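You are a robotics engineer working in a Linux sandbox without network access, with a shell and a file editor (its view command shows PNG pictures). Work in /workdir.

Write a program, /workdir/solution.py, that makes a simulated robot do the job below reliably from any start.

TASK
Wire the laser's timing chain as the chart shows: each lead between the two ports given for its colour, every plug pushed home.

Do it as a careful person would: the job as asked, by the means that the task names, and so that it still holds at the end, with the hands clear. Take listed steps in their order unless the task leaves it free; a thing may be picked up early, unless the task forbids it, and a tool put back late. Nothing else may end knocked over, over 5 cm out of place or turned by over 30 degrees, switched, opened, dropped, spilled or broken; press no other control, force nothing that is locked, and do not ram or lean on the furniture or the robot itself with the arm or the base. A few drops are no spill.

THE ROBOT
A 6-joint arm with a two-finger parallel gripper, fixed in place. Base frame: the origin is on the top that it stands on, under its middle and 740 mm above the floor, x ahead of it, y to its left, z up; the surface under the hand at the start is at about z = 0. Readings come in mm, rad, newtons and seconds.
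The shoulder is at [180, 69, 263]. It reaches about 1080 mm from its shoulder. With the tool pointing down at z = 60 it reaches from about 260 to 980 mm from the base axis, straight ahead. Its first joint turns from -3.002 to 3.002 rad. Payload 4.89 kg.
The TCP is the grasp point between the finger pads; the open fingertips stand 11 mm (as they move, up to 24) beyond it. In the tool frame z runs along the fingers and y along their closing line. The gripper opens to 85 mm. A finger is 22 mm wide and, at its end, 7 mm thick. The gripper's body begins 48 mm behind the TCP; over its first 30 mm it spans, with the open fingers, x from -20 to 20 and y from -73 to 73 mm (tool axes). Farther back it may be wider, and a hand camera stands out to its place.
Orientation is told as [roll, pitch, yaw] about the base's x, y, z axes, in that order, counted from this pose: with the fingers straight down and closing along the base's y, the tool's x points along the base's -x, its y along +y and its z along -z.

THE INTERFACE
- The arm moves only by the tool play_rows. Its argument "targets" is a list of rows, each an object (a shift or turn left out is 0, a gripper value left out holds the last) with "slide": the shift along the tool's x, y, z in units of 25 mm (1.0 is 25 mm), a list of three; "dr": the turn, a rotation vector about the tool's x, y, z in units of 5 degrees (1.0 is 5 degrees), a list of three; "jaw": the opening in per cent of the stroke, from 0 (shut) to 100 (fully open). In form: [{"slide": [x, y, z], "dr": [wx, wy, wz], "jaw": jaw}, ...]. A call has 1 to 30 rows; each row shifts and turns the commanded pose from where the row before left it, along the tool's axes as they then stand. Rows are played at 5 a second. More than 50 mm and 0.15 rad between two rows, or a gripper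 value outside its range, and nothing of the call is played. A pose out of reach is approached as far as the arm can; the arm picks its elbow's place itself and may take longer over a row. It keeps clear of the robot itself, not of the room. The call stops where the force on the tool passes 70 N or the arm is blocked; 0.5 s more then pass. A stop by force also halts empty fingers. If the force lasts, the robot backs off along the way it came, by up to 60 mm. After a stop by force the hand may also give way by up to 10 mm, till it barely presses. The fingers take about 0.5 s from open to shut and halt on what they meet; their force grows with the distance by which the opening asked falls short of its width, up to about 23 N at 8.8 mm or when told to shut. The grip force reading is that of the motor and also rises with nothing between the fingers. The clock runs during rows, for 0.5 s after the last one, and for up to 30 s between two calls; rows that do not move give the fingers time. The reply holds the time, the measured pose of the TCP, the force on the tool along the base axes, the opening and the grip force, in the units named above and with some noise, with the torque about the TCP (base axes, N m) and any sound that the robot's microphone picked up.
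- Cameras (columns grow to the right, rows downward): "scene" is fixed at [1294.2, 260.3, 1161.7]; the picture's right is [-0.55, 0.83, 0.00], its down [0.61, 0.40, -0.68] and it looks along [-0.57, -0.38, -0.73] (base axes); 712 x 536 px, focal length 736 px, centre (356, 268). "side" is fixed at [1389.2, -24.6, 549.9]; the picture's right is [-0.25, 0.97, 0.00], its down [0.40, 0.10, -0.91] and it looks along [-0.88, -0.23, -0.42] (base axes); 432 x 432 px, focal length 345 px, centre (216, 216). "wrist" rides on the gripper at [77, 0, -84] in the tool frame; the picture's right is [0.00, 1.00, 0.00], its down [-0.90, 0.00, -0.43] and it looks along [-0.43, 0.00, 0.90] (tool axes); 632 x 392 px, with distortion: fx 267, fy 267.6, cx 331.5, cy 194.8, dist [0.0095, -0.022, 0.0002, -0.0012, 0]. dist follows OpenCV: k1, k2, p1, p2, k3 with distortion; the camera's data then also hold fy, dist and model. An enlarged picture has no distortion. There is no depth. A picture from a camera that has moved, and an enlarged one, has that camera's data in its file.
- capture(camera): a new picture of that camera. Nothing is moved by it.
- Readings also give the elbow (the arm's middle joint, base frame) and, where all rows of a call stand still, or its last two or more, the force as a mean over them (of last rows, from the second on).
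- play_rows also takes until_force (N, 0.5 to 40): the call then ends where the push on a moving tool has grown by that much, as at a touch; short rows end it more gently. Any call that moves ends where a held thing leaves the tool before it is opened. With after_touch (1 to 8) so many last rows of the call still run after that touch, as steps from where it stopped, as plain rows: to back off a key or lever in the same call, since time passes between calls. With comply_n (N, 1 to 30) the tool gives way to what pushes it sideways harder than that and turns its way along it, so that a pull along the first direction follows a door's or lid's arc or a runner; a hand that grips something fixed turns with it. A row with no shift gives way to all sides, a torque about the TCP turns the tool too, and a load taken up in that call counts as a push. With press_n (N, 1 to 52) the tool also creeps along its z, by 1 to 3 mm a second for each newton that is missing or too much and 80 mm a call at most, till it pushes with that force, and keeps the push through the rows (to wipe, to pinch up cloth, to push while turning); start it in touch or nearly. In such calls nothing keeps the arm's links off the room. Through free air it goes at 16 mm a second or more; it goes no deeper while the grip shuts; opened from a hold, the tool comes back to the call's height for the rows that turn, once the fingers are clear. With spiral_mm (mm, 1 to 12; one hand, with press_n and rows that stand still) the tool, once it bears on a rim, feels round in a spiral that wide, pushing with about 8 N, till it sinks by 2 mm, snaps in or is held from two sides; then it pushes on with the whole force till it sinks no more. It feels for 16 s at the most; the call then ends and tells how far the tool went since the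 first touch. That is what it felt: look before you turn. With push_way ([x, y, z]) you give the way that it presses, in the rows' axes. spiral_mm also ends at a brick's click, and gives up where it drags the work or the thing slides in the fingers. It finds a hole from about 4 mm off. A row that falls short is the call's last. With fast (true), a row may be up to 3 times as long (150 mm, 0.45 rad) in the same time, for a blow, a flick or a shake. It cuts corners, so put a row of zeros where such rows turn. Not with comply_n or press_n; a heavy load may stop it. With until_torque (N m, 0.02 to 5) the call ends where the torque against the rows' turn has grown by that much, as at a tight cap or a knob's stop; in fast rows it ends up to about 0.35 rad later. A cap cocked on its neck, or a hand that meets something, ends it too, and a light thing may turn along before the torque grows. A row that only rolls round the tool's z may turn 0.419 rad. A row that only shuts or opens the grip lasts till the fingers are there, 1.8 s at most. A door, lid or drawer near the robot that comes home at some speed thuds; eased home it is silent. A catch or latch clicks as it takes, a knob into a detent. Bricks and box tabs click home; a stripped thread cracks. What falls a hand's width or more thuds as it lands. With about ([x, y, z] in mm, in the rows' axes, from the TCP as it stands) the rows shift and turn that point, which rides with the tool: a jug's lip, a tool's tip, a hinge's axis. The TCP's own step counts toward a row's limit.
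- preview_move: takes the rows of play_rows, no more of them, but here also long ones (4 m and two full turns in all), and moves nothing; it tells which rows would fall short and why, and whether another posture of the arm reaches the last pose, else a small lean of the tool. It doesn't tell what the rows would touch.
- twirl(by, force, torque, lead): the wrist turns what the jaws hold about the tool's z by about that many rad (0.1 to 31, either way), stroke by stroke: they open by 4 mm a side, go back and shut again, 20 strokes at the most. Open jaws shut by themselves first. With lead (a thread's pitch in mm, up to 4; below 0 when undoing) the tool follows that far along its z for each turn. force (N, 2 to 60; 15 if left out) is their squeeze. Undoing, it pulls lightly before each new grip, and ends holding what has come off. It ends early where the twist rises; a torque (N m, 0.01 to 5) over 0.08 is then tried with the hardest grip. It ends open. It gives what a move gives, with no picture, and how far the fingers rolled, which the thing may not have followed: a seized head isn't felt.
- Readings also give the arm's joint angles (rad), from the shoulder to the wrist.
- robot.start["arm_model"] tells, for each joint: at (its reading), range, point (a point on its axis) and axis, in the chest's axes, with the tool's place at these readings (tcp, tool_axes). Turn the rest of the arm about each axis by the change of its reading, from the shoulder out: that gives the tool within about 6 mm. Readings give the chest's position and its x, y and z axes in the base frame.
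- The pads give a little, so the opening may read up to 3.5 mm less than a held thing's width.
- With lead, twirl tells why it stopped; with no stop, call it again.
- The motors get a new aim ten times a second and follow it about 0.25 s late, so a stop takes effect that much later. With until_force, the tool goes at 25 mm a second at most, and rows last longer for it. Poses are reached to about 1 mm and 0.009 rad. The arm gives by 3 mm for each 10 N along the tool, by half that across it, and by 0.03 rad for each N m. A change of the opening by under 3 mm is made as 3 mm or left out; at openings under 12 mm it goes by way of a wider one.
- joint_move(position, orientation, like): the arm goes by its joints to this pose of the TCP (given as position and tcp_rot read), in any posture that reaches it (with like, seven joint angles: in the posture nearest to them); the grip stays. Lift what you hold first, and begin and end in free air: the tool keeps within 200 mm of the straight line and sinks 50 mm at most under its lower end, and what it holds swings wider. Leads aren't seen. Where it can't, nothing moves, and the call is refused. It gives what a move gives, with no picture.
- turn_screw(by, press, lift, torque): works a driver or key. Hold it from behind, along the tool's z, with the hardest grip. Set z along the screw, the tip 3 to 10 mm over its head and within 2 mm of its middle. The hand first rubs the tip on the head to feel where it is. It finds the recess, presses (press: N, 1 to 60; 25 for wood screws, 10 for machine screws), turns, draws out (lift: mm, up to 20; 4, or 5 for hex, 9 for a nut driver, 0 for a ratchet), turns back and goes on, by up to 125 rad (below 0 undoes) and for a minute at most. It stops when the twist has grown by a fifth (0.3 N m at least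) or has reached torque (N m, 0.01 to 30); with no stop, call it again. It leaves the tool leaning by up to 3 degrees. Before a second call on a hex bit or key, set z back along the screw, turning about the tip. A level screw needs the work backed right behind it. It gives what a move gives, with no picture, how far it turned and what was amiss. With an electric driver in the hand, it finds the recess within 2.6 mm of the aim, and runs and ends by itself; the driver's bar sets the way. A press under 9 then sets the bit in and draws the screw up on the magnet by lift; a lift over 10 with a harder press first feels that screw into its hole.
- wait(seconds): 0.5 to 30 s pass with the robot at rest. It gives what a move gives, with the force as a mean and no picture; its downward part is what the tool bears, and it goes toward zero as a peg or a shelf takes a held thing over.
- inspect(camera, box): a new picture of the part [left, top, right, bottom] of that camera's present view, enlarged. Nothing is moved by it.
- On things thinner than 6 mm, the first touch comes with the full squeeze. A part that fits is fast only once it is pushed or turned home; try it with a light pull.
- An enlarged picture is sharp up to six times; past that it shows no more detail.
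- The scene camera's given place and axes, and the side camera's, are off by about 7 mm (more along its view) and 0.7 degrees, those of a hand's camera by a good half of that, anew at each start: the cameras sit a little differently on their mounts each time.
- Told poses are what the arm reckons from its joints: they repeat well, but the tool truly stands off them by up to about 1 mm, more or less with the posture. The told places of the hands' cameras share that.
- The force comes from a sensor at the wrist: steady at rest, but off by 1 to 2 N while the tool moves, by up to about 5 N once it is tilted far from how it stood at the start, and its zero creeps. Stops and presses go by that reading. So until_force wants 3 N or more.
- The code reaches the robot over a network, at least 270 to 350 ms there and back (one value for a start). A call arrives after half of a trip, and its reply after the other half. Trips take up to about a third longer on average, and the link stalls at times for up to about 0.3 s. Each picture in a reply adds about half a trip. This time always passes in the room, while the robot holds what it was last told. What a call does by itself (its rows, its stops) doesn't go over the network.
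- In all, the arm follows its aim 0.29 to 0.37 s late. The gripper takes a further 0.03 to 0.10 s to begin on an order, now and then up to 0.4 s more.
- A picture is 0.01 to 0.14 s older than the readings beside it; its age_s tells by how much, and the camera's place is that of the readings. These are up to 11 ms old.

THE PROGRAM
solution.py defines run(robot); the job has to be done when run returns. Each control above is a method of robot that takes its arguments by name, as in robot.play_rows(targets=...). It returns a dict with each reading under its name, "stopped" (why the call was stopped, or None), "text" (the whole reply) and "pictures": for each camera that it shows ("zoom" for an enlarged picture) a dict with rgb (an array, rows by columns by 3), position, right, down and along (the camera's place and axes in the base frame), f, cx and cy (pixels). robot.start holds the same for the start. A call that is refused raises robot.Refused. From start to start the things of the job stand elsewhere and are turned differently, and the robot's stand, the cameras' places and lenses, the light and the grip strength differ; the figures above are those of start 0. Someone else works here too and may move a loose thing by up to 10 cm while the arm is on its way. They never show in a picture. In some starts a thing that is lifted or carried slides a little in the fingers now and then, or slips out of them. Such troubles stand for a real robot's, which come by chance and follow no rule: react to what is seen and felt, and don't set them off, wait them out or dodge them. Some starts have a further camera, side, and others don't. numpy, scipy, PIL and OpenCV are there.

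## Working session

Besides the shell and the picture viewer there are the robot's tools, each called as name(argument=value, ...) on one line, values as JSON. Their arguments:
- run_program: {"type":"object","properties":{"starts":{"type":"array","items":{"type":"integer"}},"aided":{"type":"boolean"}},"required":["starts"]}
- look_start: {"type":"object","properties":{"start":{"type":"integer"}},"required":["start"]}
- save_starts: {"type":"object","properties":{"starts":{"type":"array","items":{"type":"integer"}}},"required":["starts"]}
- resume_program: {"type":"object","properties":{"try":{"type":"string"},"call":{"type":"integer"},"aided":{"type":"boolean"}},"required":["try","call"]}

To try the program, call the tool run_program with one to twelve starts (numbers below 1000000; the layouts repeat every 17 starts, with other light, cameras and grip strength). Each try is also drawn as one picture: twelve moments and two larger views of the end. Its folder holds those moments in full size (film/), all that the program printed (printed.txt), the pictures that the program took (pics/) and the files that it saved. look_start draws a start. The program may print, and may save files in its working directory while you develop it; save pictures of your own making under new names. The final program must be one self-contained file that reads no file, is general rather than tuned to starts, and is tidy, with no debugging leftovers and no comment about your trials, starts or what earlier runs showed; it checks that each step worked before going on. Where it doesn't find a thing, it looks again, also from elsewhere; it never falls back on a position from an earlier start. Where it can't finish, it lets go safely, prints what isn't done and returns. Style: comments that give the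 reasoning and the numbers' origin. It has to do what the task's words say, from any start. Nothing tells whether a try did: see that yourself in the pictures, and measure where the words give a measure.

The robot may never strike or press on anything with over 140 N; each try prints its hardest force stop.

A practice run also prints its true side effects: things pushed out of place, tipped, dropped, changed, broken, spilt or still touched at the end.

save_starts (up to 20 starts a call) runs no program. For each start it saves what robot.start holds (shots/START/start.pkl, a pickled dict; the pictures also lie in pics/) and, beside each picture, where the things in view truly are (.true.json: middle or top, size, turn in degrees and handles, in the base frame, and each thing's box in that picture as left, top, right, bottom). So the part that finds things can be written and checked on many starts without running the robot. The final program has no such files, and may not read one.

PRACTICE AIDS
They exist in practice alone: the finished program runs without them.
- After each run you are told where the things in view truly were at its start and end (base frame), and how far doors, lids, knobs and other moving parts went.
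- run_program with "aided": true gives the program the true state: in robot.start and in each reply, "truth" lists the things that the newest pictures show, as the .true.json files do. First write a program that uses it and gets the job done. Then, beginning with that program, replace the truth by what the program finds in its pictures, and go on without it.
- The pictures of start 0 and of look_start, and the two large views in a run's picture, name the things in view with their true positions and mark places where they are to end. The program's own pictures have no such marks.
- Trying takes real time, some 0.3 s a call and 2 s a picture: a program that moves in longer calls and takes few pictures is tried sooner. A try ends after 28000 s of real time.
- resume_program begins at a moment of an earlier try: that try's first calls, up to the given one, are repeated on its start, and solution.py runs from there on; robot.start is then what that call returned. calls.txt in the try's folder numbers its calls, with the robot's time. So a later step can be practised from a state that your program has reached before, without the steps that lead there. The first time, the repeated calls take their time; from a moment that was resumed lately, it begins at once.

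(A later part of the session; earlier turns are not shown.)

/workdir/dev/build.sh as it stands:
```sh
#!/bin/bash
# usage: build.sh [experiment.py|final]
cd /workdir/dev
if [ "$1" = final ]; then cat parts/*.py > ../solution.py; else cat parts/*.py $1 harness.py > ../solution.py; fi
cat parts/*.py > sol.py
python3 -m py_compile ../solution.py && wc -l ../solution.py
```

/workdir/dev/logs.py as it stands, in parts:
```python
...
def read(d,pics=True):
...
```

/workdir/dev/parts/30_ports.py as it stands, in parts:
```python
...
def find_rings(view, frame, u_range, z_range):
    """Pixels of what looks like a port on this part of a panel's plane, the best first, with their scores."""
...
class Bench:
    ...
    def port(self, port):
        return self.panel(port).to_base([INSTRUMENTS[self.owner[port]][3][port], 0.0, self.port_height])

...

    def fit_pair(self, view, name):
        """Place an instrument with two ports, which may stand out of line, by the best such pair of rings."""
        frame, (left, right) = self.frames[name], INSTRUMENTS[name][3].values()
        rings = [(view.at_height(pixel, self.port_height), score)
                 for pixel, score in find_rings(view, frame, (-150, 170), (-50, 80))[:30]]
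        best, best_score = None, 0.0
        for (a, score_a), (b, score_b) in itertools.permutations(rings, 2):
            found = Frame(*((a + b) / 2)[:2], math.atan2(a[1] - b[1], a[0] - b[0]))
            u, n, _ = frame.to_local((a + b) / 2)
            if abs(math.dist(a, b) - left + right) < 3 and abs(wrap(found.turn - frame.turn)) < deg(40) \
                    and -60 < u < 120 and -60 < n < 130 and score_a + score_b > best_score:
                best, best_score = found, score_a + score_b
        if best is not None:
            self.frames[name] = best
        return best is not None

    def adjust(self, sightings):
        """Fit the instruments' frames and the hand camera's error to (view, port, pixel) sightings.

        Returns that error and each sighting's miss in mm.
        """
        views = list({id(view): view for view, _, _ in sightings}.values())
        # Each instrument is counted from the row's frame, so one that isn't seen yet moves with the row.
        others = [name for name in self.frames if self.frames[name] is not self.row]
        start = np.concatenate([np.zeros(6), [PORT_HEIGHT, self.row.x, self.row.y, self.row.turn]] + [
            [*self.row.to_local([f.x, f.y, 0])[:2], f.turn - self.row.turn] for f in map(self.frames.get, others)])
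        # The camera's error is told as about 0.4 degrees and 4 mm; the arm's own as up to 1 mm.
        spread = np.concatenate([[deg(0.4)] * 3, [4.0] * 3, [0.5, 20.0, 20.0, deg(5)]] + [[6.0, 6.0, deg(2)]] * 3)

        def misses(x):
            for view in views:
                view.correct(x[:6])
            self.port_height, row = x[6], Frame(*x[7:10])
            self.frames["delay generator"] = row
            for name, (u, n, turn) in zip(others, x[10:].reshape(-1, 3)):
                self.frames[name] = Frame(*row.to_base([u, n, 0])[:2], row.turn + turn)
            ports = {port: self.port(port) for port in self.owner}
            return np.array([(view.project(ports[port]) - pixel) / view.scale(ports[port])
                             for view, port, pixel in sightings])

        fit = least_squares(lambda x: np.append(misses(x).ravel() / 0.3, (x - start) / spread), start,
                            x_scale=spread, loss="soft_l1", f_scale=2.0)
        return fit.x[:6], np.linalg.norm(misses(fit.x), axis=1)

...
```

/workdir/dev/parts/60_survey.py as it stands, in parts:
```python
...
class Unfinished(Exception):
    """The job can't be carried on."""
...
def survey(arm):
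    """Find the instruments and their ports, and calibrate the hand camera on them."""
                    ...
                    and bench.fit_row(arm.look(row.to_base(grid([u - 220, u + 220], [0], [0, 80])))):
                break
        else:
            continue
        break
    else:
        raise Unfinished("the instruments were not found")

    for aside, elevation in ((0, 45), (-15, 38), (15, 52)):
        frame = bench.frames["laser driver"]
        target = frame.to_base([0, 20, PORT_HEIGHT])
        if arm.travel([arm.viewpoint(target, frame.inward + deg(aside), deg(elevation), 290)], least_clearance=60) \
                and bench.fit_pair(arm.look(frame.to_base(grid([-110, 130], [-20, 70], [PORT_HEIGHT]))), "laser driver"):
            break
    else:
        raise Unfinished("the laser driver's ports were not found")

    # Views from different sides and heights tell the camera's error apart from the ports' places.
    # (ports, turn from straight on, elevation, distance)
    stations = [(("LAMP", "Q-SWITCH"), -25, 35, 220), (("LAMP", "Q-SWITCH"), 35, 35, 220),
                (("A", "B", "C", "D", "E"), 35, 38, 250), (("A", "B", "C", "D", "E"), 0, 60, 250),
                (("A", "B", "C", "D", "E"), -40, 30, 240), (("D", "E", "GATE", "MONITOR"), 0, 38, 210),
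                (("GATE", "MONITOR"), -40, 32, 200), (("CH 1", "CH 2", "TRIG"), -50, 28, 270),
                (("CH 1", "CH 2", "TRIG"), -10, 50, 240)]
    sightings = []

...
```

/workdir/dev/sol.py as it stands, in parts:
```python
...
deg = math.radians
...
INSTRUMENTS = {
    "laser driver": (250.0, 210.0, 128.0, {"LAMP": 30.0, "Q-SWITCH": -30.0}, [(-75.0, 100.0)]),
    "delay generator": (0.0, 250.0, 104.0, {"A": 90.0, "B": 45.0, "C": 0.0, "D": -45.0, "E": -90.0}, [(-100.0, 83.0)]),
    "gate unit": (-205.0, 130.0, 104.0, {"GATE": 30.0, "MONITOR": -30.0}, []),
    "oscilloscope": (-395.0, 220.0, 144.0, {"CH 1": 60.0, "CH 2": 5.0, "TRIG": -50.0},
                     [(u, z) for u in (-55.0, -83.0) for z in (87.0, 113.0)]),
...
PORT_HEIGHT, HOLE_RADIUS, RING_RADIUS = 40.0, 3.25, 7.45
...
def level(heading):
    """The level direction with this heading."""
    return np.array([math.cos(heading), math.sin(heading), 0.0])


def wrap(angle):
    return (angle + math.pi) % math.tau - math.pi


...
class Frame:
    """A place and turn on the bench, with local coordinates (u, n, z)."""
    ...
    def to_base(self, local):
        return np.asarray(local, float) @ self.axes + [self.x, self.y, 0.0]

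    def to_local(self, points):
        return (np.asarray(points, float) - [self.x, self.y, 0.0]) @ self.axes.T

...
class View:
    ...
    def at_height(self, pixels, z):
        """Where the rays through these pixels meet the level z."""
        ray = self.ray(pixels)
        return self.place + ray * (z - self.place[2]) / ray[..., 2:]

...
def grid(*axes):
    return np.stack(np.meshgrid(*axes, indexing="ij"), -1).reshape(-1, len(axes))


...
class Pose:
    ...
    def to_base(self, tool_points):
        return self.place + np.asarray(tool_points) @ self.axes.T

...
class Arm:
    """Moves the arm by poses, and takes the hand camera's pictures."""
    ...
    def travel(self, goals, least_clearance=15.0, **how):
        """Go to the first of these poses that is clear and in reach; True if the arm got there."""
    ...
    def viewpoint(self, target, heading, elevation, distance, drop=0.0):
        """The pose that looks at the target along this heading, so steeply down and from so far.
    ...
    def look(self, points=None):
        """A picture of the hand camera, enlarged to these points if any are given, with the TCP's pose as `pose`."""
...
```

View /workdir/dev/m1.png

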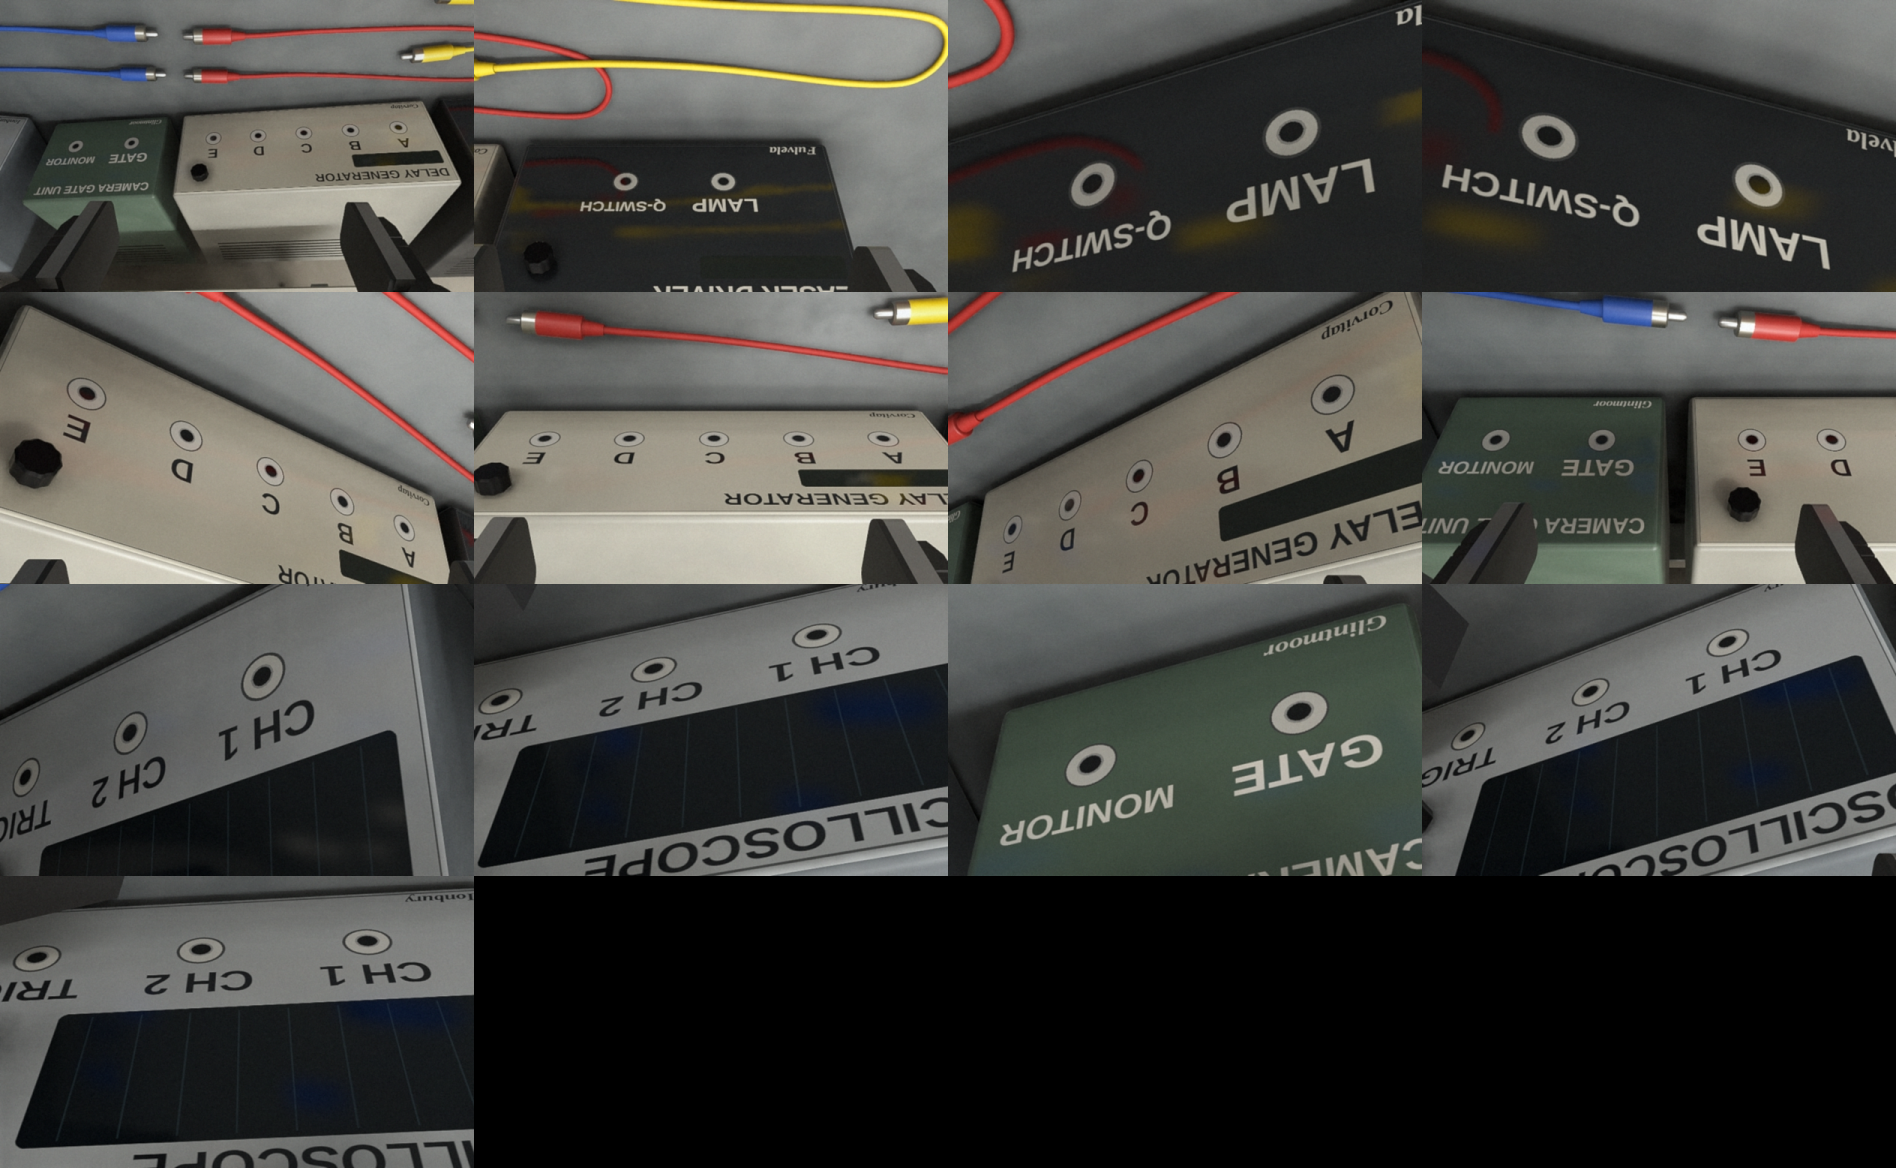

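```bash
cd /workdir; python3 - <<'E'
import re
p='dev/parts/30_ports.py'; s=open(p).read()
a=s.index('    def fit_pair'); b=s.index('    def adjust')
s=s[:a]+'''    def fit_instrument(self, view, name):
        """Place an instrument, which may stand out of line, by its pattern of ports in a wide picture."""
        frame, us = self.frames[name], list(INSTRUMENTS[name][3].values())
        rings = find_rings(view, frame, (-170, 170), (-50, 100))[:30]
        spots = np.array([view.at_height(pixel, self.port_height) for pixel, _ in rings])
        scores = np.array([score for _, score in rings])
        best, best_score = None, 0.7 * (len(us) - 0.5)  # all of its ports have to be there
        for a, b in itertools.permutations(spots, 2):
            turn = math.atan2(a[1] - b[1], a[0] - b[0])
            found = Frame(*((a + b) / 2 - level(turn) * (us[0] + us[-1]) / 2)[:2], turn)
            u, n, _ = frame.to_local([found.x, found.y, 0])
            if abs(math.dist(a, b) / (us[0] - us[-1]) - 1) > 0.05 or abs(wrap(turn - frame.turn)) > deg(35) \\
                    or abs(u) > 110 or abs(n) > 110:
                continue
            miss = np.linalg.norm(found.to_base(grid(us, [0], [self.port_height]))[:, None] - spots, axis=2)
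            # Among equally good patterns, take the one nearest to the instrument's place in the row.
            score = (scores * (miss < 4)).max(1).sum() - math.hypot(u, n) / 1000
            if score > best_score:
                best, best_score = found, score
        if best is not None:
            self.frames[name] = best
        return best is not None

'''+s[b:]
s=s.replace("[[deg(0.4)] * 3, [4.0] * 3, [0.5, 20.0, 20.0, deg(5)]] + [[6.0, 6.0, deg(2)]] * 3","[[deg(0.4)] * 3, [4.0, 4.0, 10.0], [0.5, 20.0, 20.0, deg(5)]] + [[15.0, 15.0, deg(5)]] * 3")
s=s.replace("# The camera's error is told as about 0.4 degrees and 4 mm; the arm's own as up to 1 mm.","# The camera's error is told as about 0.4 degrees and 4 mm, and more along its view.")
open(p,'w').write(s)
p='dev/parts/60_survey.py'; s=open(p).read()
a=s.index('    for aside, elevation in ((0, 45), (-15, 38), (15, 52)):'); b=s.index('    # Views from different sides')
s=s[:a]+'''    for name in ("oscilloscope", "gate unit", "laser driver"):
        frame = bench.frames[name]
        target = frame.to_base([0, 10, PORT_HEIGHT])
        for aside, elevation, distance in ((0, 45, 280), (-25, 42, 290), (-45, 38, 310), (-15, 55, 330), (15, 50, 300)):
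            if arm.travel([arm.viewpoint(target, frame.inward + deg(aside), deg(elevation), distance)], least_clearance=60) \\
                    and bench.fit_instrument(arm.look(frame.to_base(grid([-120, 120], [-30, 60], [PORT_HEIGHT]))), name):
                break
        else:
            raise Unfinished(f"the {name}'s ports were not found")

'''+s[b:]
open(p,'w').write(s)
E
cat > dev/exp_s2.py <<'E'
def run(robot):
    arm=Arm(robot)
    bench=survey(arm)
    row=bench.row
    print('err',np.degrees(arm.camera_error[:3]),arm.camera_error[3:],'row',round(row.x,1),round(row.y,1),round(math.degrees(row.turn),2),'h',round(bench.port_height,2), 't',arm.reading['clock'])
    print([(n[:5],row.to_local([f.x,f.y,0])[:2].round(1).tolist(),round(math.degrees(f.turn-row.turn),1)) for n,f in bench.frames.items()],'TRIG',bench.port('TRIG'))
    # overhead pictures of the leads
    for u,n in [(-250,130),(-100,130),(60,130),(60,290),(-100,290),(-220,280)]:
        t=row.to_base([u,n,6.5])
        ok=arm.travel([arm.viewpoint(t,row.inward-deg(a),deg(e),d,deg(10)) for a,e,d in [(0,80,300),(30,80,300),(60,80,330),(0,90,350)]])
        arm.look(); print(ok,end=' ')
E
dev/build.sh exp_s2.py
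```

```text
737 ../solution.py
```

run_program(starts=[7,8,1,3,5,6], aided=true)

```text
start 7: the program ran to its end; ended at 66 s after 72 calls; force stops 0; side effects: none; picture: runs/009_start7/film.png
truly, at the start (base frame, mm): green lead middle [838.0, -11.0, 3.0]; green plug middle [681.0, 18.0, 7.0], turned -82.0 degrees; green plug middle [679.0, -25.0, 7.0], turned 77.0 degrees; white lead middle [245.0, -24.0, 3.0]; white plug middle [386.0, 59.0, 7.0], turned -79.0 degrees; white plug middle [396.0, 17.0, 7.0], turned 107.0 degrees; red lead middle [622.0, -248.0, 3.0]; red plug middle [468.0, -211.0, 7.0], turned 78.0 degrees; red plug middle [459.0, -253.0, 7.0], turned 34.0 degrees; orange lead middle [317.0, -2.0, 4.0]; orange plug middle [471.0, -51.0, 6.0], turned -113.0 degrees; orange plug middle [449.0, -89.0, 7.0], turned -112.0 degrees; yellow lead middle [815.0, -228.0, 3.0]; yellow plug middle [658.0, -193.0, 7.0], turned -53.0 degrees; yellow plug middle [656.0, -246.0, 7.0], turned 114.0 degrees; blue lead middle [236.0, -205.0, 3.0]
truly, at the end (base frame, mm): green lead middle [838.0, -11.0, 3.0]; green plug middle [681.0, 18.0, 7.0], turned -82.0 degrees; green plug middle [679.0, -25.0, 7.0], turned 77.0 degrees; white lead middle [245.0, -24.0, 3.0]; white plug middle [386.0, 59.0, 7.0], turned -79.0 degrees; white plug middle [396.0, 17.0, 7.0], turned 107.0 degrees; red lead middle [622.0, -248.0, 3.0]; red plug middle [468.0, -211.0, 7.0], turned 78.0 degrees; red plug middle [459.0, -253.0, 7.0], turned 34.0 degrees; orange lead middle [317.0, -2.0, 4.0]; orange plug middle [471.0, -51.0, 6.0], turned -113.0 degrees; orange plug middle [449.0, -89.0, 7.0], turned -112.0 degrees; yellow lead middle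 [815.0, -228.0, 3.0]; yellow plug middle [658.0, -193.0, 7.0], turned -53.0 degrees; yellow plug middle [656.0, -246.0, 7.0], turned 114.0 degrees; blue lead middle [236.0, -205.0, 3.0]
err [-0.09 -0.24  0.39] [ 2.93  0.51 -3.07] row 545.4 -304.3 0.09 h 38.84 t 49.4
[('laser', [240.2, 0.2], -0.0), ('delay', [0.0, 0.0], 0.0), ('gate ', [-205.2, -0.3], -0.1), ('oscil', [-399.9, 34.4], -11.5)] TRIG [  96.48 -260.7    38.84]
True True True True True True real 30 s, cpu 5 s

start 8: the program ran to its end; ended at 63 s after 62 calls; force stops 0; side effects: none; picture: runs/009_start8/film.png
truly, at the start (base frame, mm): green lead middle [591.0, -154.0, 3.0]; green plug middle [451.0, -231.0, 7.0], turned -43.0 degrees; green plug middle [477.0, -266.0, 7.0], turned 116.0 degrees; white lead middle [243.0, -65.0, 3.0]; white plug middle [395.0, -115.0, 7.0], turned 67.0 degrees; white plug middle [380.0, -149.0, 7.0], turned -152.0 degrees; red lead middle [810.0, -188.0, 3.0]; red plug middle [652.0, -213.0, 7.0], turned 140.0 degrees; red plug middle [664.0, -254.0, 7.0], turned 114.0 degrees; orange lead middle [355.0, -51.0, 3.0]; orange plug middle [503.0, -114.0, 7.0], turned 108.0 degrees; orange plug middle [481.0, -151.0, 7.0], turned 71.0 degrees; yellow lead middle [730.0, -201.0, 3.0]; yellow plug middle [590.0, -277.0, 6.0], turned 127.0 degrees; yellow plug middle [614.0, -312.0, 6.0], turned 129.0 degrees; blue lead middle [220.0, -288.0, 3.0]
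truly, at the end (base frame, mm): green lead middle [591.0, -154.0, 3.0]; green plug middle [451.0, -231.0, 7.0], turned -43.0 degrees; green plug middle [477.0, -266.0, 7.0], turned 116.0 degrees; white lead middle [243.0, -65.0, 3.0]; white plug middle [395.0, -115.0, 7.0], turned 67.0 degrees; white plug middle [380.0, -149.0, 7.0], turned -152.0 degrees; red lead middle [810.0, -188.0, 3.0]; red plug middle [652.0, -213.0, 7.0], turned 140.0 degrees; red plug middle [664.0, -254.0, 7.0], turned 114.0 degrees; orange lead middle [355.0, -51.0, 3.0]; orange plug middle [503.0, -114.0, 7.0], turned 108.0 degrees; orange plug middle [481.0, -151.0, 7.0], turned 71.0 degrees; yellow lead middle [730.0, -201.0, 3.0]; yellow plug middle [590.0, -277.0, 6.0], turned 127.0 degrees; yellow plug middle [614.0, -312.0, 6.0], turned 129.0 degrees; blue lead middle [220.0, -288.0, 3.0]
err [-0.17  0.06  0.23] [ 1.66  2.3  -3.35] row 545.9 -403.7 0.09 h 39.49 t 46.4
[('laser', [242.6, 15.2], 0.7), ('delay', [0.0, 0.0], 0.0), ('gate ', [-205.2, -0.3], -0.0), ('oscil', [-395.1, 16.2], -3.0)] TRIG [ 100.82 -385.61   39.49]
True True True True True True real 29 s, cpu 5 s

start 1: the program ran to its end; ended at 61 s after 62 calls; force stops 0; side effects: none; picture: runs/009_start1/film.png
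truly, at the start (base frame, mm): green lead middle [839.0, -145.0, 3.0]; green plug middle [678.0, -124.0, 7.0], turned 82.0 degrees; green plug middle [683.0, -163.0, 7.0], turned 92.0 degrees; white lead middle [343.0, -104.0, 3.0]; white plug middle [496.0, -59.0, 7.0], turned 107.0 degrees; white plug middle [503.0, -101.0, 7.0], turned -91.0 degrees; red lead middle [674.0, -97.0, 4.0]; red plug middle [531.0, -165.0, 7.0], turned -52.0 degrees; red plug middle [556.0, -200.0, 7.0], turned -52.0 degrees; orange lead middle [290.0, -264.0, 4.0]; orange plug middle [453.0, -244.0, 6.0], turned 95.0 degrees; orange plug middle [443.0, -293.0, 6.0], turned 87.0 degrees; yellow lead middle [735.0, -253.0, 3.0]; yellow plug middle [582.0, -308.0, 7.0], turned -62.0 degrees; yellow plug middle [605.0, -344.0, 7.0], turned 115.0 degrees; blue lead middle [221.0, -283.0, 3.0]
truly, at the end (base frame, mm): green lead middle [839.0, -145.0, 3.0]; green plug middle [678.0, -124.0, 7.0], turned 82.0 degrees; green plug middle [683.0, -163.0, 7.0], turned 92.0 degrees; white lead middle [343.0, -104.0, 3.0]; white plug middle [496.0, -59.0, 7.0], turned 107.0 degrees; white plug middle [503.0, -101.0, 7.0], turned -91.0 degrees; red lead middle [674.0, -97.0, 4.0]; red plug middle [531.0, -165.0, 7.0], turned -52.0 degrees; red plug middle [556.0, -200.0, 7.0], turned -52.0 degrees; orange lead middle [290.0, -264.0, 4.0]; orange plug middle [453.0, -244.0, 6.0], turned 95.0 degrees; orange plug middle [443.0, -293.0, 6.0], turned 87.0 degrees; yellow lead middle [735.0, -253.0, 3.0]; yellow plug middle [582.0, -308.0, 7.0], turned -62.0 degrees; yellow plug middle [605.0, -344.0, 7.0], turned 115.0 degrees; blue lead middle [221.0, -283.0, 3.0]
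err [ 0.21 -0.25 -0.15] [0.88 2.12 2.9 ] row 545.5 -403.6 0.16 h 39.95 t 45.0
[('laser', [240.0, -1.1], -0.0), ('delay', [0.0, 0.0], 0.0), ('gate ', [-205.1, 0.1], -0.0), ('oscil', [-394.7, 0.8], -0.0)] TRIG [ 100.82 -404.07   39.95]
True True True True True True real 28 s, cpu 5 s

start 3: the program ran to its end; ended at 63 s after 57 calls; force stops 0; side effects: none; picture: runs/009_start3/film.png
truly, at the start (base frame, mm): green lead middle [815.0, -238.0, 4.0]; green plug middle [672.0, -173.0, 6.0], turned 82.0 degrees; green plug middle [655.0, -211.0, 7.0], turned 115.0 degrees; white lead middle [232.0, -221.0, 3.0]; white plug middle [361.0, -119.0, 7.0], turned 98.0 degrees; white plug middle [377.0, -163.0, 7.0], turned -44.0 degrees; red lead middle [782.0, -227.0, 4.0]; red plug middle [623.0, -255.0, 6.0], turned 105.0 degrees; red plug middle [637.0, -293.0, 6.0], turned 109.0 degrees; orange lead middle [268.0, -179.0, 4.0]; orange plug middle [424.0, -218.0, 7.0], turned 70.0 degrees; orange plug middle [408.0, -258.0, 7.0], turned 75.0 degrees; yellow lead middle [697.0, -332.0, 3.0]; yellow plug middle [539.0, -303.0, 7.0], turned -56.0 degrees; yellow plug middle [558.0, -341.0, 7.0], turned 111.0 degrees; blue lead middle [270.0, -402.0, 3.0]
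truly, at the end (base frame, mm): green lead middle [815.0, -238.0, 4.0]; green plug middle [672.0, -173.0, 6.0], turned 82.0 degrees; green plug middle [655.0, -211.0, 7.0], turned 115.0 degrees; white lead middle [232.0, -221.0, 3.0]; white plug middle [361.0, -119.0, 7.0], turned 98.0 degrees; white plug middle [377.0, -163.0, 7.0], turned -44.0 degrees; red lead middle [782.0, -227.0, 4.0]; red plug middle [623.0, -255.0, 6.0], turned 105.0 degrees; red plug middle [637.0, -293.0, 6.0], turned 109.0 degrees; orange lead middle [268.0, -179.0, 4.0]; orange plug middle [424.0, -218.0, 7.0], turned 70.0 degrees; orange plug middle [408.0, -258.0, 7.0], turned 75.0 degrees; yellow lead middle [697.0, -332.0, 3.0]; yellow plug middle [539.0, -303.0, 7.0], turned -56.0 degrees; yellow plug middle [558.0, -341.0, 7.0], turned 111.0 degrees; blue lead middle [270.0, -402.0, 3.0]
err [ 0.11 -0.21 -0.02] [2.83 5.16 9.41] row 544.6 -454.8 -0.06 h 39.34 t 45.5
[('laser', [240.0, 0.3], -0.0), ('delay', [0.0, 0.0], 0.0), ('gate ', [-205.1, -0.1], -0.0), ('oscil', [-399.3, 27.8], -3.7)] TRIG [  95.51 -423.28   39.34]
True True True True True True real 28 s, cpu 4 s

start 5: the program ran to its end; ended at 63 s after 62 calls; force stops 0; side effects: none; picture: runs/009_start5/film.png
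truly, at the start (base frame, mm): green lead middle [700.0, 5.0, 3.0]; green plug middle [553.0, -59.0, 7.0], turned -49.0 degrees; green plug middle [575.0, -96.0, 7.0], turned 111.0 degrees; white lead middle [300.0, -70.0, 3.0]; white plug middle [461.0, -39.0, 6.0], turned 93.0 degrees; white plug middle [456.0, -83.0, 6.0], turned 93.0 degrees; red lead middle [723.0, -288.0, 4.0]; red plug middle [592.0, -187.0, 7.0], turned -116.0 degrees; red plug middle [584.0, -222.0, 7.0], turned 105.0 degrees; orange lead middle [336.0, -149.0, 3.0]; orange plug middle [486.0, -205.0, 6.0], turned -114.0 degrees; orange plug middle [466.0, -242.0, 6.0], turned -118.0 degrees; yellow lead middle [656.0, -285.0, 3.0]; yellow plug middle [492.0, -301.0, 7.0], turned -72.0 degrees; yellow plug middle [511.0, -344.0, 7.0], turned 97.0 degrees; blue lead middle [248.0, -324.0, 3.0]
truly, at the end (base frame, mm): green lead middle [700.0, 5.0, 3.0]; green plug middle [553.0, -59.0, 7.0], turned -49.0 degrees; green plug middle [575.0, -96.0, 7.0], turned 111.0 degrees; white lead middle [300.0, -70.0, 3.0]; white plug middle [461.0, -39.0, 6.0], turned 93.0 degrees; white plug middle [456.0, -83.0, 6.0], turned 93.0 degrees; red lead middle [723.0, -288.0, 4.0]; red plug middle [592.0, -187.0, 7.0], turned -116.0 degrees; red plug middle [584.0, -222.0, 7.0], turned 105.0 degrees; orange lead middle [336.0, -149.0, 3.0]; orange plug middle [486.0, -205.0, 6.0], turned -114.0 degrees; orange plug middle [466.0, -242.0, 6.0], turned -118.0 degrees; yellow lead middle [656.0, -285.0, 3.0]; yellow plug middle [492.0, -301.0, 7.0], turned -72.0 degrees; yellow plug middle [511.0, -344.0, 7.0], turned 97.0 degrees; blue lead middle [248.0, -324.0, 3.0]
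err [0.11 0.05 0.18] [-0.25  0.54 -0.43] row 544.9 -405.2 -0.05 h 39.38 t 46.2
[('laser', [243.2, 43.1], -0.2), ('delay', [0.0, 0.0], 0.0), ('gate ', [-205.0, -0.1], -0.1), ('oscil', [-394.9, -0.1], -0.0)] TRIG [  99.98 -404.88   39.38]
True True True True True True real 28 s, cpu 4 s

start 6: the program ran to its end; ended at 64 s after 59 calls; force stops 0; side effects: none; picture: runs/009_start6/film.png
truly, at the start (base frame, mm): green lead middle [694.0, -33.0, 3.0]; green plug middle [536.0, -63.0, 7.0], turned -62.0 degrees; green plug middle [550.0, -103.0, 7.0], turned 98.0 degrees; white lead middle [318.0, -193.0, 3.0]; white plug middle [473.0, -145.0, 7.0], turned 108.0 degrees; white plug middle [476.0, -188.0, 7.0], turned -86.0 degrees; red lead middle [774.0, -193.0, 3.0]; red plug middle [616.0, -171.0, 7.0], turned -80.0 degrees; red plug middle [615.0, -214.0, 7.0], turned 79.0 degrees; orange lead middle [235.0, -254.0, 3.0]; orange plug middle [382.0, -191.0, 7.0], turned 106.0 degrees; orange plug middle [394.0, -234.0, 7.0], turned -88.0 degrees; yellow lead middle [699.0, -356.0, 3.0]; yellow plug middle [560.0, -276.0, 7.0], turned -102.0 degrees; yellow plug middle [544.0, -315.0, 7.0], turned 57.0 degrees; blue lead middle [185.0, -364.0, 3.0]
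truly, at the end (base frame, mm): green lead middle [694.0, -33.0, 3.0]; green plug middle [536.0, -63.0, 7.0], turned -62.0 degrees; green plug middle [550.0, -103.0, 7.0], turned 98.0 degrees; white lead middle [318.0, -193.0, 3.0]; white plug middle [473.0, -145.0, 7.0], turned 108.0 degrees; white plug middle [476.0, -188.0, 7.0], turned -86.0 degrees; red lead middle [774.0, -193.0, 3.0]; red plug middle [616.0, -171.0, 7.0], turned -80.0 degrees; red plug middle [615.0, -214.0, 7.0], turned 79.0 degrees; orange lead middle [235.0, -254.0, 3.0]; orange plug middle [382.0, -191.0, 7.0], turned 106.0 degrees; orange plug middle [394.0, -234.0, 7.0], turned -88.0 degrees; yellow lead middle [699.0, -356.0, 3.0]; yellow plug middle [560.0, -276.0, 7.0], turned -102.0 degrees; yellow plug middle [544.0, -315.0, 7.0], turned 57.0 degrees; blue lead middle [185.0, -364.0, 3.0]
err [0.18 0.08 0.03] [-2.96  0.19  0.09] row 544.5 -405.5 -0.02 h 39.3 t 46.9
[('laser', [240.2, -0.1], 0.0), ('delay', [0.0, 0.0], 0.0), ('gate ', [-205.0, -0.1], 0.0), ('oscil', [-395.0, -0.2], 0.0)] TRIG [  99.51 -405.51   39.3 ]
True True True True True True real 28 s, cpu 4 s
```

run_program(starts=[9,10,11,12,13,14,15,16], aided=true)

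```text
start 9: the program ran to its end; ended at 65 s after 57 calls; force stops 0; side effects: none; picture: runs/010_start9/film.png
truly, at the start (base frame, mm): green lead middle [756.0, -111.0, 3.0]; green plug middle [596.0, -131.0, 7.0], turned -65.0 degrees; green plug middle [607.0, -172.0, 7.0], turned 94.0 degrees; white lead middle [353.0, -174.0, 6.0]; white plug middle [492.0, -167.0, 7.0], turned 123.0 degrees; white plug middle [511.0, -206.0, 7.0], turned 120.0 degrees; red lead middle [727.0, -302.0, 3.0]; red plug middle [594.0, -241.0, 7.0], turned -124.0 degrees; red plug middle [567.0, -275.0, 7.0], turned 47.0 degrees; orange lead middle [263.0, -116.0, 3.0]; orange plug middle [414.0, -170.0, 7.0], turned -137.0 degrees; orange plug middle [394.0, -208.0, 7.0], turned -131.0 degrees; yellow lead middle [780.0, -366.0, 3.0]; yellow plug middle [628.0, -331.0, 7.0], turned -100.0 degrees; yellow plug middle [618.0, -373.0, 7.0], turned 74.0 degrees; blue lead middle [324.0, -413.0, 3.0]
truly, at the end (base frame, mm): green lead middle [756.0, -111.0, 3.0]; green plug middle [596.0, -131.0, 7.0], turned -65.0 degrees; green plug middle [607.0, -172.0, 7.0], turned 94.0 degrees; white lead middle [353.0, -174.0, 6.0]; white plug middle [492.0, -167.0, 7.0], turned 123.0 degrees; white plug middle [511.0, -206.0, 7.0], turned 120.0 degrees; red lead middle [727.0, -302.0, 3.0]; red plug middle [594.0, -241.0, 7.0], turned -124.0 degrees; red plug middle [567.0, -275.0, 7.0], turned 47.0 degrees; orange lead middle [263.0, -116.0, 3.0]; orange plug middle [414.0, -170.0, 7.0], turned -137.0 degrees; orange plug middle [394.0, -208.0, 7.0], turned -131.0 degrees; yellow lead middle [780.0, -366.0, 3.0]; yellow plug middle [628.0, -331.0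, 7.0], turned -100.0 degrees; yellow plug middle [618.0, -373.0, 7.0], turned 74.0 degrees; blue lead middle [324.0, -413.0, 3.0]
err [ 0.19  0.17 -0.12] [-3.84  0.98 -2.38] row 544.4 -454.0 0.04 h 39.21 t 46.5
[('laser', [244.7, 31.0], 12.0), ('delay', [0.0, 0.0], 0.0), ('gate ', [-205.0, 0.1], 0.0), ('oscil', [-394.5, 0.2], -0.1)] TRIG [  99.84 -454.04   39.21]
True True True True True True real 28 s, cpu 4 s

start 10: the program ran to its end; ended at 64 s after 57 calls; force stops 0; side effects: none; picture: runs/010_start10/film.png
truly, at the start (base frame, mm): green lead middle [822.0, -247.0, 3.0]; green plug middle [691.0, -154.0, 7.0], turned -71.0 degrees; green plug middle [671.0, -192.0, 7.0], turned 16.0 degrees; white lead middle [221.0, -223.0, 3.0]; white plug middle [359.0, -143.0, 7.0], turned 121.0 degrees; white plug middle [376.0, -183.0, 7.0], turned -77.0 degrees; red lead middle [806.0, -351.0, 3.0]; red plug middle [651.0, -313.0, 7.0], turned 63.0 degrees; red plug middle [646.0, -357.0, 6.0], turned -95.0 degrees; orange lead middle [306.0, -329.0, 3.0]; orange plug middle [450.0, -259.0, 7.0], turned -172.0 degrees; orange plug middle [463.0, -300.0, 7.0], turned 109.0 degrees; yellow lead middle [730.0, -342.0, 5.0]; yellow plug middle [576.0, -373.0, 7.0], turned 98.0 degrees; yellow plug middle [590.0, -413.0, 7.0], turned 106.0 degrees; blue lead middle [208.0, -456.0, 3.0]
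truly, at the end (base frame, mm): green lead middle [822.0, -247.0, 3.0]; green plug middle [691.0, -154.0, 7.0], turned -71.0 degrees; green plug middle [671.0, -192.0, 7.0], turned 16.0 degrees; white lead middle [221.0, -223.0, 3.0]; white plug middle [359.0, -143.0, 7.0], turned 121.0 degrees; white plug middle [376.0, -183.0, 7.0], turned -77.0 degrees; red lead middle [806.0, -351.0, 3.0]; red plug middle [651.0, -313.0, 7.0], turned 63.0 degrees; red plug middle [646.0, -357.0, 6.0], turned -95.0 degrees; orange lead middle [306.0, -329.0, 3.0]; orange plug middle [450.0, -259.0, 7.0], turned -172.0 degrees; orange plug middle [463.0, -300.0, 7.0], turned 109.0 degrees; yellow lead middle [730.0, -342.0, 5.0]; yellow plug middle [576.0, -373.0, 7.0], turned 98.0 degrees; yellow plug middle [590.0, -413.0, 7.0], turned 106.0 degrees; blue lead middle [208.0, -456.0, 3.0]
err [ 0.15 -0.33  0.07] [ 6.36 -0.65 -6.37] row 545.4 -453.8 0.0 h 39.14 t 46.2
[('laser', [246.5, 16.1], -1.1), ('delay', [0.0, 0.0], 0.0), ('gate ', [-205.0, -0.1], -0.0), ('oscil', [-394.5, 0.1], -0.1)] TRIG [ 100.92 -453.66   39.14]
True True True True True True real 28 s, cpu 4 s

start 11: the program ran to its end; ended at 59 s after 57 calls; force stops 0; side effects: none; picture: runs/010_start11/film.png
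truly, at the start (base frame, mm): green lead middle [738.0, -145.0, 3.0]; green plug middle [583.0, -186.0, 7.0], turned -57.0 degrees; green plug middle [600.0, -225.0, 7.0], turned 102.0 degrees; white lead middle [272.0, -164.0, 3.0]; white plug middle [430.0, -191.0, 7.0], turned 81.0 degrees; white plug middle [417.0, -232.0, 7.0], turned -117.0 degrees; red lead middle [583.0, -402.0, 3.0]; red plug middle [434.0, -343.0, 7.0], turned -94.0 degrees; red plug middle [424.0, -384.0, 7.0], turned 66.0 degrees; orange lead middle [171.0, -200.0, 3.0]; orange plug middle [326.0, -241.0, 7.0], turned 76.0 degrees; orange plug middle [309.0, -281.0, 7.0], turned -122.0 degrees; yellow lead middle [798.0, -366.0, 3.0]; yellow plug middle [638.0, -363.0, 7.0], turned -73.0 degrees; yellow plug middle [642.0, -405.0, 7.0], turned 86.0 degrees; blue lead middle [171.0, -328.0, 3.0]
truly, at the end (base frame, mm): green lead middle [738.0, -145.0, 3.0]; green plug middle [583.0, -186.0, 7.0], turned -57.0 degrees; green plug middle [600.0, -225.0, 7.0], turned 102.0 degrees; white lead middle [272.0, -164.0, 3.0]; white plug middle [430.0, -191.0, 7.0], turned 81.0 degrees; white plug middle [417.0, -232.0, 7.0], turned -117.0 degrees; red lead middle [583.0, -402.0, 3.0]; red plug middle [434.0, -343.0, 7.0], turned -94.0 degrees; red plug middle [424.0, -384.0, 7.0], turned 66.0 degrees; orange lead middle [171.0, -200.0, 3.0]; orange plug middle [326.0, -241.0, 7.0], turned 76.0 degrees; orange plug middle [309.0, -281.0, 7.0], turned -122.0 degrees; yellow lead middle [798.0, -366.0, 3.0]; yellow plug middle [638.0, -363.0, 7.0], turned -73.0 degrees; yellow plug middle [642.0, -405.0, 7.0], turned 86.0 degrees; blue lead middle [171.0, -328.0, 3.0]
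err [ 0.34  0.59 -0.25] [-0.3  -0.08 -4.57] row 495.0 -454.6 0.04 h 39.78 t 43.4
[('laser', [239.8, -0.3], 0.0), ('delay', [0.0, 0.0], 0.0), ('gate ', [-205.1, 0.1], 0.0), ('oscil', [-396.6, 23.6], -0.7)] TRIG [  48.39 -430.67   39.78]
True True True True True True real 26 s, cpu 4 s

start 12: the program ran to its end; ended at 61 s after 57 calls; force stops 0; side effects: none; picture: runs/010_start12/film.png
truly, at the start (base frame, mm): green lead middle [715.0, -38.0, 3.0]; green plug middle [570.0, -106.0, 7.0], turned -47.0 degrees; green plug middle [593.0, -142.0, 7.0], turned 112.0 degrees; white lead middle [314.0, -124.0, 3.0]; white plug middle [474.0, -134.0, 7.0], turned 88.0 degrees; white plug middle [465.0, -177.0, 7.0], turned -110.0 degrees; red lead middle [605.0, -308.0, 3.0]; red plug middle [455.0, -365.0, 7.0], turned -51.0 degrees; red plug middle [475.0, -403.0, 7.0], turned 108.0 degrees; orange lead middle [297.0, -326.0, 3.0]; orange plug middle [421.0, -224.0, 7.0], turned 131.0 degrees; orange plug middle [444.0, -261.0, 7.0], turned -69.0 degrees; yellow lead middle [761.0, -370.0, 3.0]; yellow plug middle [601.0, -366.0, 7.0], turned -73.0 degrees; yellow plug middle [606.0, -409.0, 7.0], turned 86.0 degrees; blue lead middle [172.0, -384.0, 3.0]
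truly, at the end (base frame, mm): green lead middle [715.0, -38.0, 3.0]; green plug middle [570.0, -106.0, 7.0], turned -47.0 degrees; green plug middle [593.0, -142.0, 7.0], turned 112.0 degrees; white lead middle [314.0, -124.0, 3.0]; white plug middle [474.0, -134.0, 7.0], turned 88.0 degrees; white plug middle [465.0, -177.0, 7.0], turned -110.0 degrees; red lead middle [605.0, -308.0, 3.0]; red plug middle [455.0, -365.0, 7.0], turned -51.0 degrees; red plug middle [475.0, -403.0, 7.0], turned 108.0 degrees; orange lead middle [297.0, -326.0, 3.0]; orange plug middle [421.0, -224.0, 7.0], turned 131.0 degrees; orange plug middle [444.0, -261.0, 7.0], turned -69.0 degrees; yellow lead middle [761.0, -370.0, 3.0]; yellow plug middle [601.0, -366.0, 7.0], turned -73.0 degrees; yellow plug middle [606.0, -409.0, 7.0], turned 86.0 degrees; blue lead middle [172.0, -384.0, 3.0]
err [-0.21  0.1   0.32] [ 5.21  0.18 -1.51] row 545.8 -455.1 0.07 h 39.47 t 44.3
[('laser', [240.1, -0.2], -0.0), ('delay', [0.0, 0.0], 0.0), ('gate ', [-205.0, 0.2], -0.0), ('oscil', [-397.1, 17.5], -3.8)] TRIG [  98.77 -434.74   39.47]
True True True True True True real 28 s, cpu 4 s

start 13: the program ran to its end; ended at 61 s after 62 calls; force stops 0; side effects: none; picture: runs/010_start13/film.png
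truly, at the start (base frame, mm): green lead middle [830.0, -71.0, 3.0]; green plug middle [679.0, -18.0, 7.0], turned -91.0 degrees; green plug middle [670.0, -60.0, 7.0], turned 68.0 degrees; white lead middle [216.0, -215.0, 3.0]; white plug middle [330.0, -102.0, 7.0], turned 142.0 degrees; white plug middle [356.0, -136.0, 7.0], turned -155.0 degrees; red lead middle [737.0, -236.0, 3.0]; red plug middle [601.0, -202.0, 7.0], turned -121.0 degrees; red plug middle [577.0, -237.0, 7.0], turned 48.0 degrees; orange lead middle [300.0, -188.0, 5.0]; orange plug middle [463.0, -190.0, 7.0], turned 127.0 degrees; orange plug middle [444.0, -229.0, 7.0], turned -126.0 degrees; yellow lead middle [824.0, -317.0, 3.0]; yellow plug middle [679.0, -263.0, 7.0], turned -112.0 degrees; yellow plug middle [662.0, -301.0, 7.0], turned 62.0 degrees; blue lead middle [201.0, -362.0, 3.0]
truly, at the end (base frame, mm): green lead middle [830.0, -71.0, 3.0]; green plug middle [679.0, -18.0, 7.0], turned -91.0 degrees; green plug middle [670.0, -60.0, 7.0], turned 68.0 degrees; white lead middle [216.0, -215.0, 3.0]; white plug middle [330.0, -102.0, 7.0], turned 142.0 degrees; white plug middle [356.0, -136.0, 7.0], turned -155.0 degrees; red lead middle [737.0, -236.0, 3.0]; red plug middle [601.0, -202.0, 7.0], turned -121.0 degrees; red plug middle [577.0, -237.0, 7.0], turned 48.0 degrees; orange lead middle [300.0, -188.0, 5.0]; orange plug middle [463.0, -190.0, 7.0], turned 127.0 degrees; orange plug middle [444.0, -229.0, 7.0], turned -126.0 degrees; yellow lead middle [824.0, -317.0, 3.0]; yellow plug middle [679.0, -263.0, 7.0], turned -112.0 degrees; yellow plug middle [662.0, -301.0, 7.0], turned 62.0 degrees; blue lead middle [201.0, -362.0, 3.0]
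err [-0.39 -0.36  0.26] [ 2.73  1.24 -5.46] row 544.9 -404.4 -0.05 h 39.59 t 44.8
[('laser', [244.4, 18.9], 10.1), ('delay', [0.0, 0.0], 0.0), ('gate ', [-205.1, -0.1], -0.0), ('oscil', [-394.8, -0.0], -0.1)] TRIG [ 100.12 -403.92   39.59]
True True True True True True real 28 s, cpu 4 s

start 14: the program ran to its end; ended at 64 s after 57 calls; force stops 0; side effects: none; picture: runs/010_start14/film.png
truly, at the start (base frame, mm): green lead middle [752.0, -150.0, 3.0]; green plug middle [595.0, -122.0, 7.0], turned -82.0 degrees; green plug middle [593.0, -165.0, 7.0], turned 77.0 degrees; white lead middle [171.0, -192.0, 3.0]; white plug middle [330.0, -172.0, 7.0], turned 99.0 degrees; white plug middle [329.0, -215.0, 7.0], turned -107.0 degrees; red lead middle [823.0, -338.0, 3.0]; red plug middle [665.0, -308.0, 7.0], turned -80.0 degrees; red plug middle [663.0, -350.0, 7.0], turned -80.0 degrees; orange lead middle [303.0, -137.0, 3.0]; orange plug middle [463.0, -125.0, 7.0], turned 96.0 degrees; orange plug middle [461.0, -168.0, 7.0], turned -103.0 degrees; yellow lead middle [691.0, -398.0, 3.0]; yellow plug middle [552.0, -318.0, 7.0], turned -79.0 degrees; yellow plug middle [536.0, -358.0, 7.0], turned 33.0 degrees; blue lead middle [312.0, -246.0, 3.0]
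truly, at the end (base frame, mm): green lead middle [752.0, -150.0, 3.0]; green plug middle [595.0, -122.0, 7.0], turned -82.0 degrees; green plug middle [593.0, -165.0, 7.0], turned 77.0 degrees; white lead middle [171.0, -192.0, 3.0]; white plug middle [330.0, -172.0, 7.0], turned 99.0 degrees; white plug middle [329.0, -215.0, 7.0], turned -107.0 degrees; red lead middle [823.0, -338.0, 3.0]; red plug middle [665.0, -308.0, 7.0], turned -80.0 degrees; red plug middle [663.0, -350.0, 7.0], turned -80.0 degrees; orange lead middle [303.0, -137.0, 3.0]; orange plug middle [463.0, -125.0, 7.0], turned 96.0 degrees; orange plug middle [461.0, -168.0, 7.0], turned -103.0 degrees; yellow lead middle [691.0, -398.0, 3.0]; yellow plug middle [552.0, -318.0, 7.0], turned -79.0 degrees; yellow plug middle [536.0, -358.0, 7.0], turned 33.0 degrees; blue lead middle [312.0, -246.0, 3.0]
err [ 0.1  -0.31 -0.09] [ 0.49 -1.33 -0.33] row 545.3 -455.3 0.17 h 39.37 t 46.2
[('laser', [241.8, 25.6], 15.4), ('delay', [0.0, 0.0], 0.0), ('gate ', [-205.2, -0.1], -0.0), ('oscil', [-395.3, 0.5], -0.1)] TRIG [  99.99 -456.02   39.37]
True True True True True True real 27 s, cpu 4 s

start 15: the program ran to its end; ended at 58 s after 57 calls; force stops 0; side effects: none; picture: runs/010_start15/film.png
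truly, at the start (base frame, mm): green lead middle [808.0, -109.0, 3.0]; green plug middle [648.0, -106.0, 7.0], turned -73.0 degrees; green plug middle [653.0, -149.0, 7.0], turned 86.0 degrees; white lead middle [327.0, -195.0, 3.0]; white plug middle [438.0, -78.0, 7.0], turned 138.0 degrees; white plug middle [463.0, -114.0, 7.0], turned -65.0 degrees; red lead middle [617.0, -251.0, 3.0]; red plug middle [474.0, -256.0, 7.0], turned -102.0 degrees; red plug middle [462.0, -297.0, 7.0], turned 67.0 degrees; orange lead middle [316.0, -153.0, 4.0]; orange plug middle [475.0, -173.0, 7.0], turned -78.0 degrees; orange plug middle [458.0, -236.0, 7.0], turned 118.0 degrees; yellow lead middle [710.0, -276.0, 3.0]; yellow plug middle [550.0, -290.0, 7.0], turned -73.0 degrees; yellow plug middle [560.0, -332.0, 7.0], turned 92.0 degrees; blue lead middle [225.0, -315.0, 3.0]
truly, at the end (base frame, mm): green lead middle [808.0, -109.0, 3.0]; green plug middle [648.0, -106.0, 7.0], turned -73.0 degrees; green plug middle [653.0, -149.0, 7.0], turned 86.0 degrees; white lead middle [327.0, -195.0, 3.0]; white plug middle [438.0, -78.0, 7.0], turned 138.0 degrees; white plug middle [463.0, -114.0, 7.0], turned -65.0 degrees; red lead middle [617.0, -251.0, 3.0]; red plug middle [474.0, -256.0, 7.0], turned -102.0 degrees; red plug middle [462.0, -297.0, 7.0], turned 67.0 degrees; orange lead middle [316.0, -153.0, 4.0]; orange plug middle [475.0, -173.0, 7.0], turned -78.0 degrees; orange plug middle [458.0, -236.0, 7.0], turned 118.0 degrees; yellow lead middle [710.0, -276.0, 3.0]; yellow plug middle [550.0, -290.0, 7.0], turned -73.0 degrees; yellow plug middle [560.0, -332.0, 7.0], turned 92.0 degrees; blue lead middle [225.0, -315.0, 3.0]
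err [ 0.35 -0.16 -0.21] [-0.79 -1.25 -0.52] row 544.4 -405.7 0.04 h 39.59 t 42.3
[('laser', [241.3, 14.6], 8.6), ('delay', [0.0, 0.0], 0.0), ('gate ', [-205.2, -0.1], -0.1), ('oscil', [-395.2, 0.1], -0.1)] TRIG [  99.28 -405.79   39.59]
True True True True True True real 27 s, cpu 4 s

start 16: the program ran to its end; ended at 66 s after 62 calls; force stops 0; side effects: none; picture: runs/010_start16/film.png
truly, at the start (base frame, mm): green lead middle [681.0, -130.0, 3.0]; green plug middle [521.0, -119.0, 7.0], turned -76.0 degrees; green plug middle [524.0, -162.0, 7.0], turned 83.0 degrees; white lead middle [384.0, -107.0, 3.0]; white plug middle [500.0, 4.0, 7.0], turned 135.0 degrees; white plug middle [525.0, -31.0, 7.0], turned -63.0 degrees; red lead middle [730.0, -226.0, 3.0]; red plug middle [571.0, -206.0, 7.0], turned -79.0 degrees; red plug middle [571.0, -249.0, 7.0], turned 80.0 degrees; orange lead middle [332.0, -262.0, 3.0]; orange plug middle [462.0, -263.0, 7.0], turned 131.0 degrees; orange plug middle [485.0, -300.0, 7.0], turned -69.0 degrees; yellow lead middle [713.0, -315.0, 3.0]; yellow plug middle [553.0, -323.0, 7.0], turned -69.0 degrees; yellow plug middle [561.0, -365.0, 7.0], turned 90.0 degrees; blue lead middle [219.0, -375.0, 3.0]
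truly, at the end (base frame, mm): green lead middle [681.0, -130.0, 3.0]; green plug middle [521.0, -119.0, 7.0], turned -76.0 degrees; green plug middle [524.0, -162.0, 7.0], turned 83.0 degrees; white lead middle [384.0, -107.0, 3.0]; white plug middle [500.0, 4.0, 7.0], turned 135.0 degrees; white plug middle [525.0, -31.0, 7.0], turned -63.0 degrees; red lead middle [730.0, -226.0, 3.0]; red plug middle [571.0, -206.0, 7.0], turned -79.0 degrees; red plug middle [571.0, -249.0, 7.0], turned 80.0 degrees; orange lead middle [332.0, -262.0, 3.0]; orange plug middle [462.0, -263.0, 7.0], turned 131.0 degrees; orange plug middle [485.0, -300.0, 7.0], turned -69.0 degrees; yellow lead middle [713.0, -315.0, 3.0]; yellow plug middle [553.0, -323.0, 7.0], turned -69.0 degrees; yellow plug middle [561.0, -365.0, 7.0], turned 90.0 degrees; blue lead middle [219.0, -375.0, 3.0]
err [ 0.11 -0.32  0.42] [ 3.04 -0.36  6.69] row 545.4 -404.6 -0.07 h 38.97 t 47.9
[('laser', [243.7, 3.7], 0.7), ('delay', [0.0, 0.0], 0.0), ('gate ', [-205.0, -0.1], -0.0), ('oscil', [-395.2, -0.7], -0.1)] TRIG [ 100.17 -404.71   38.97]
True True True True True True real 29 s, cpu 4 s
```

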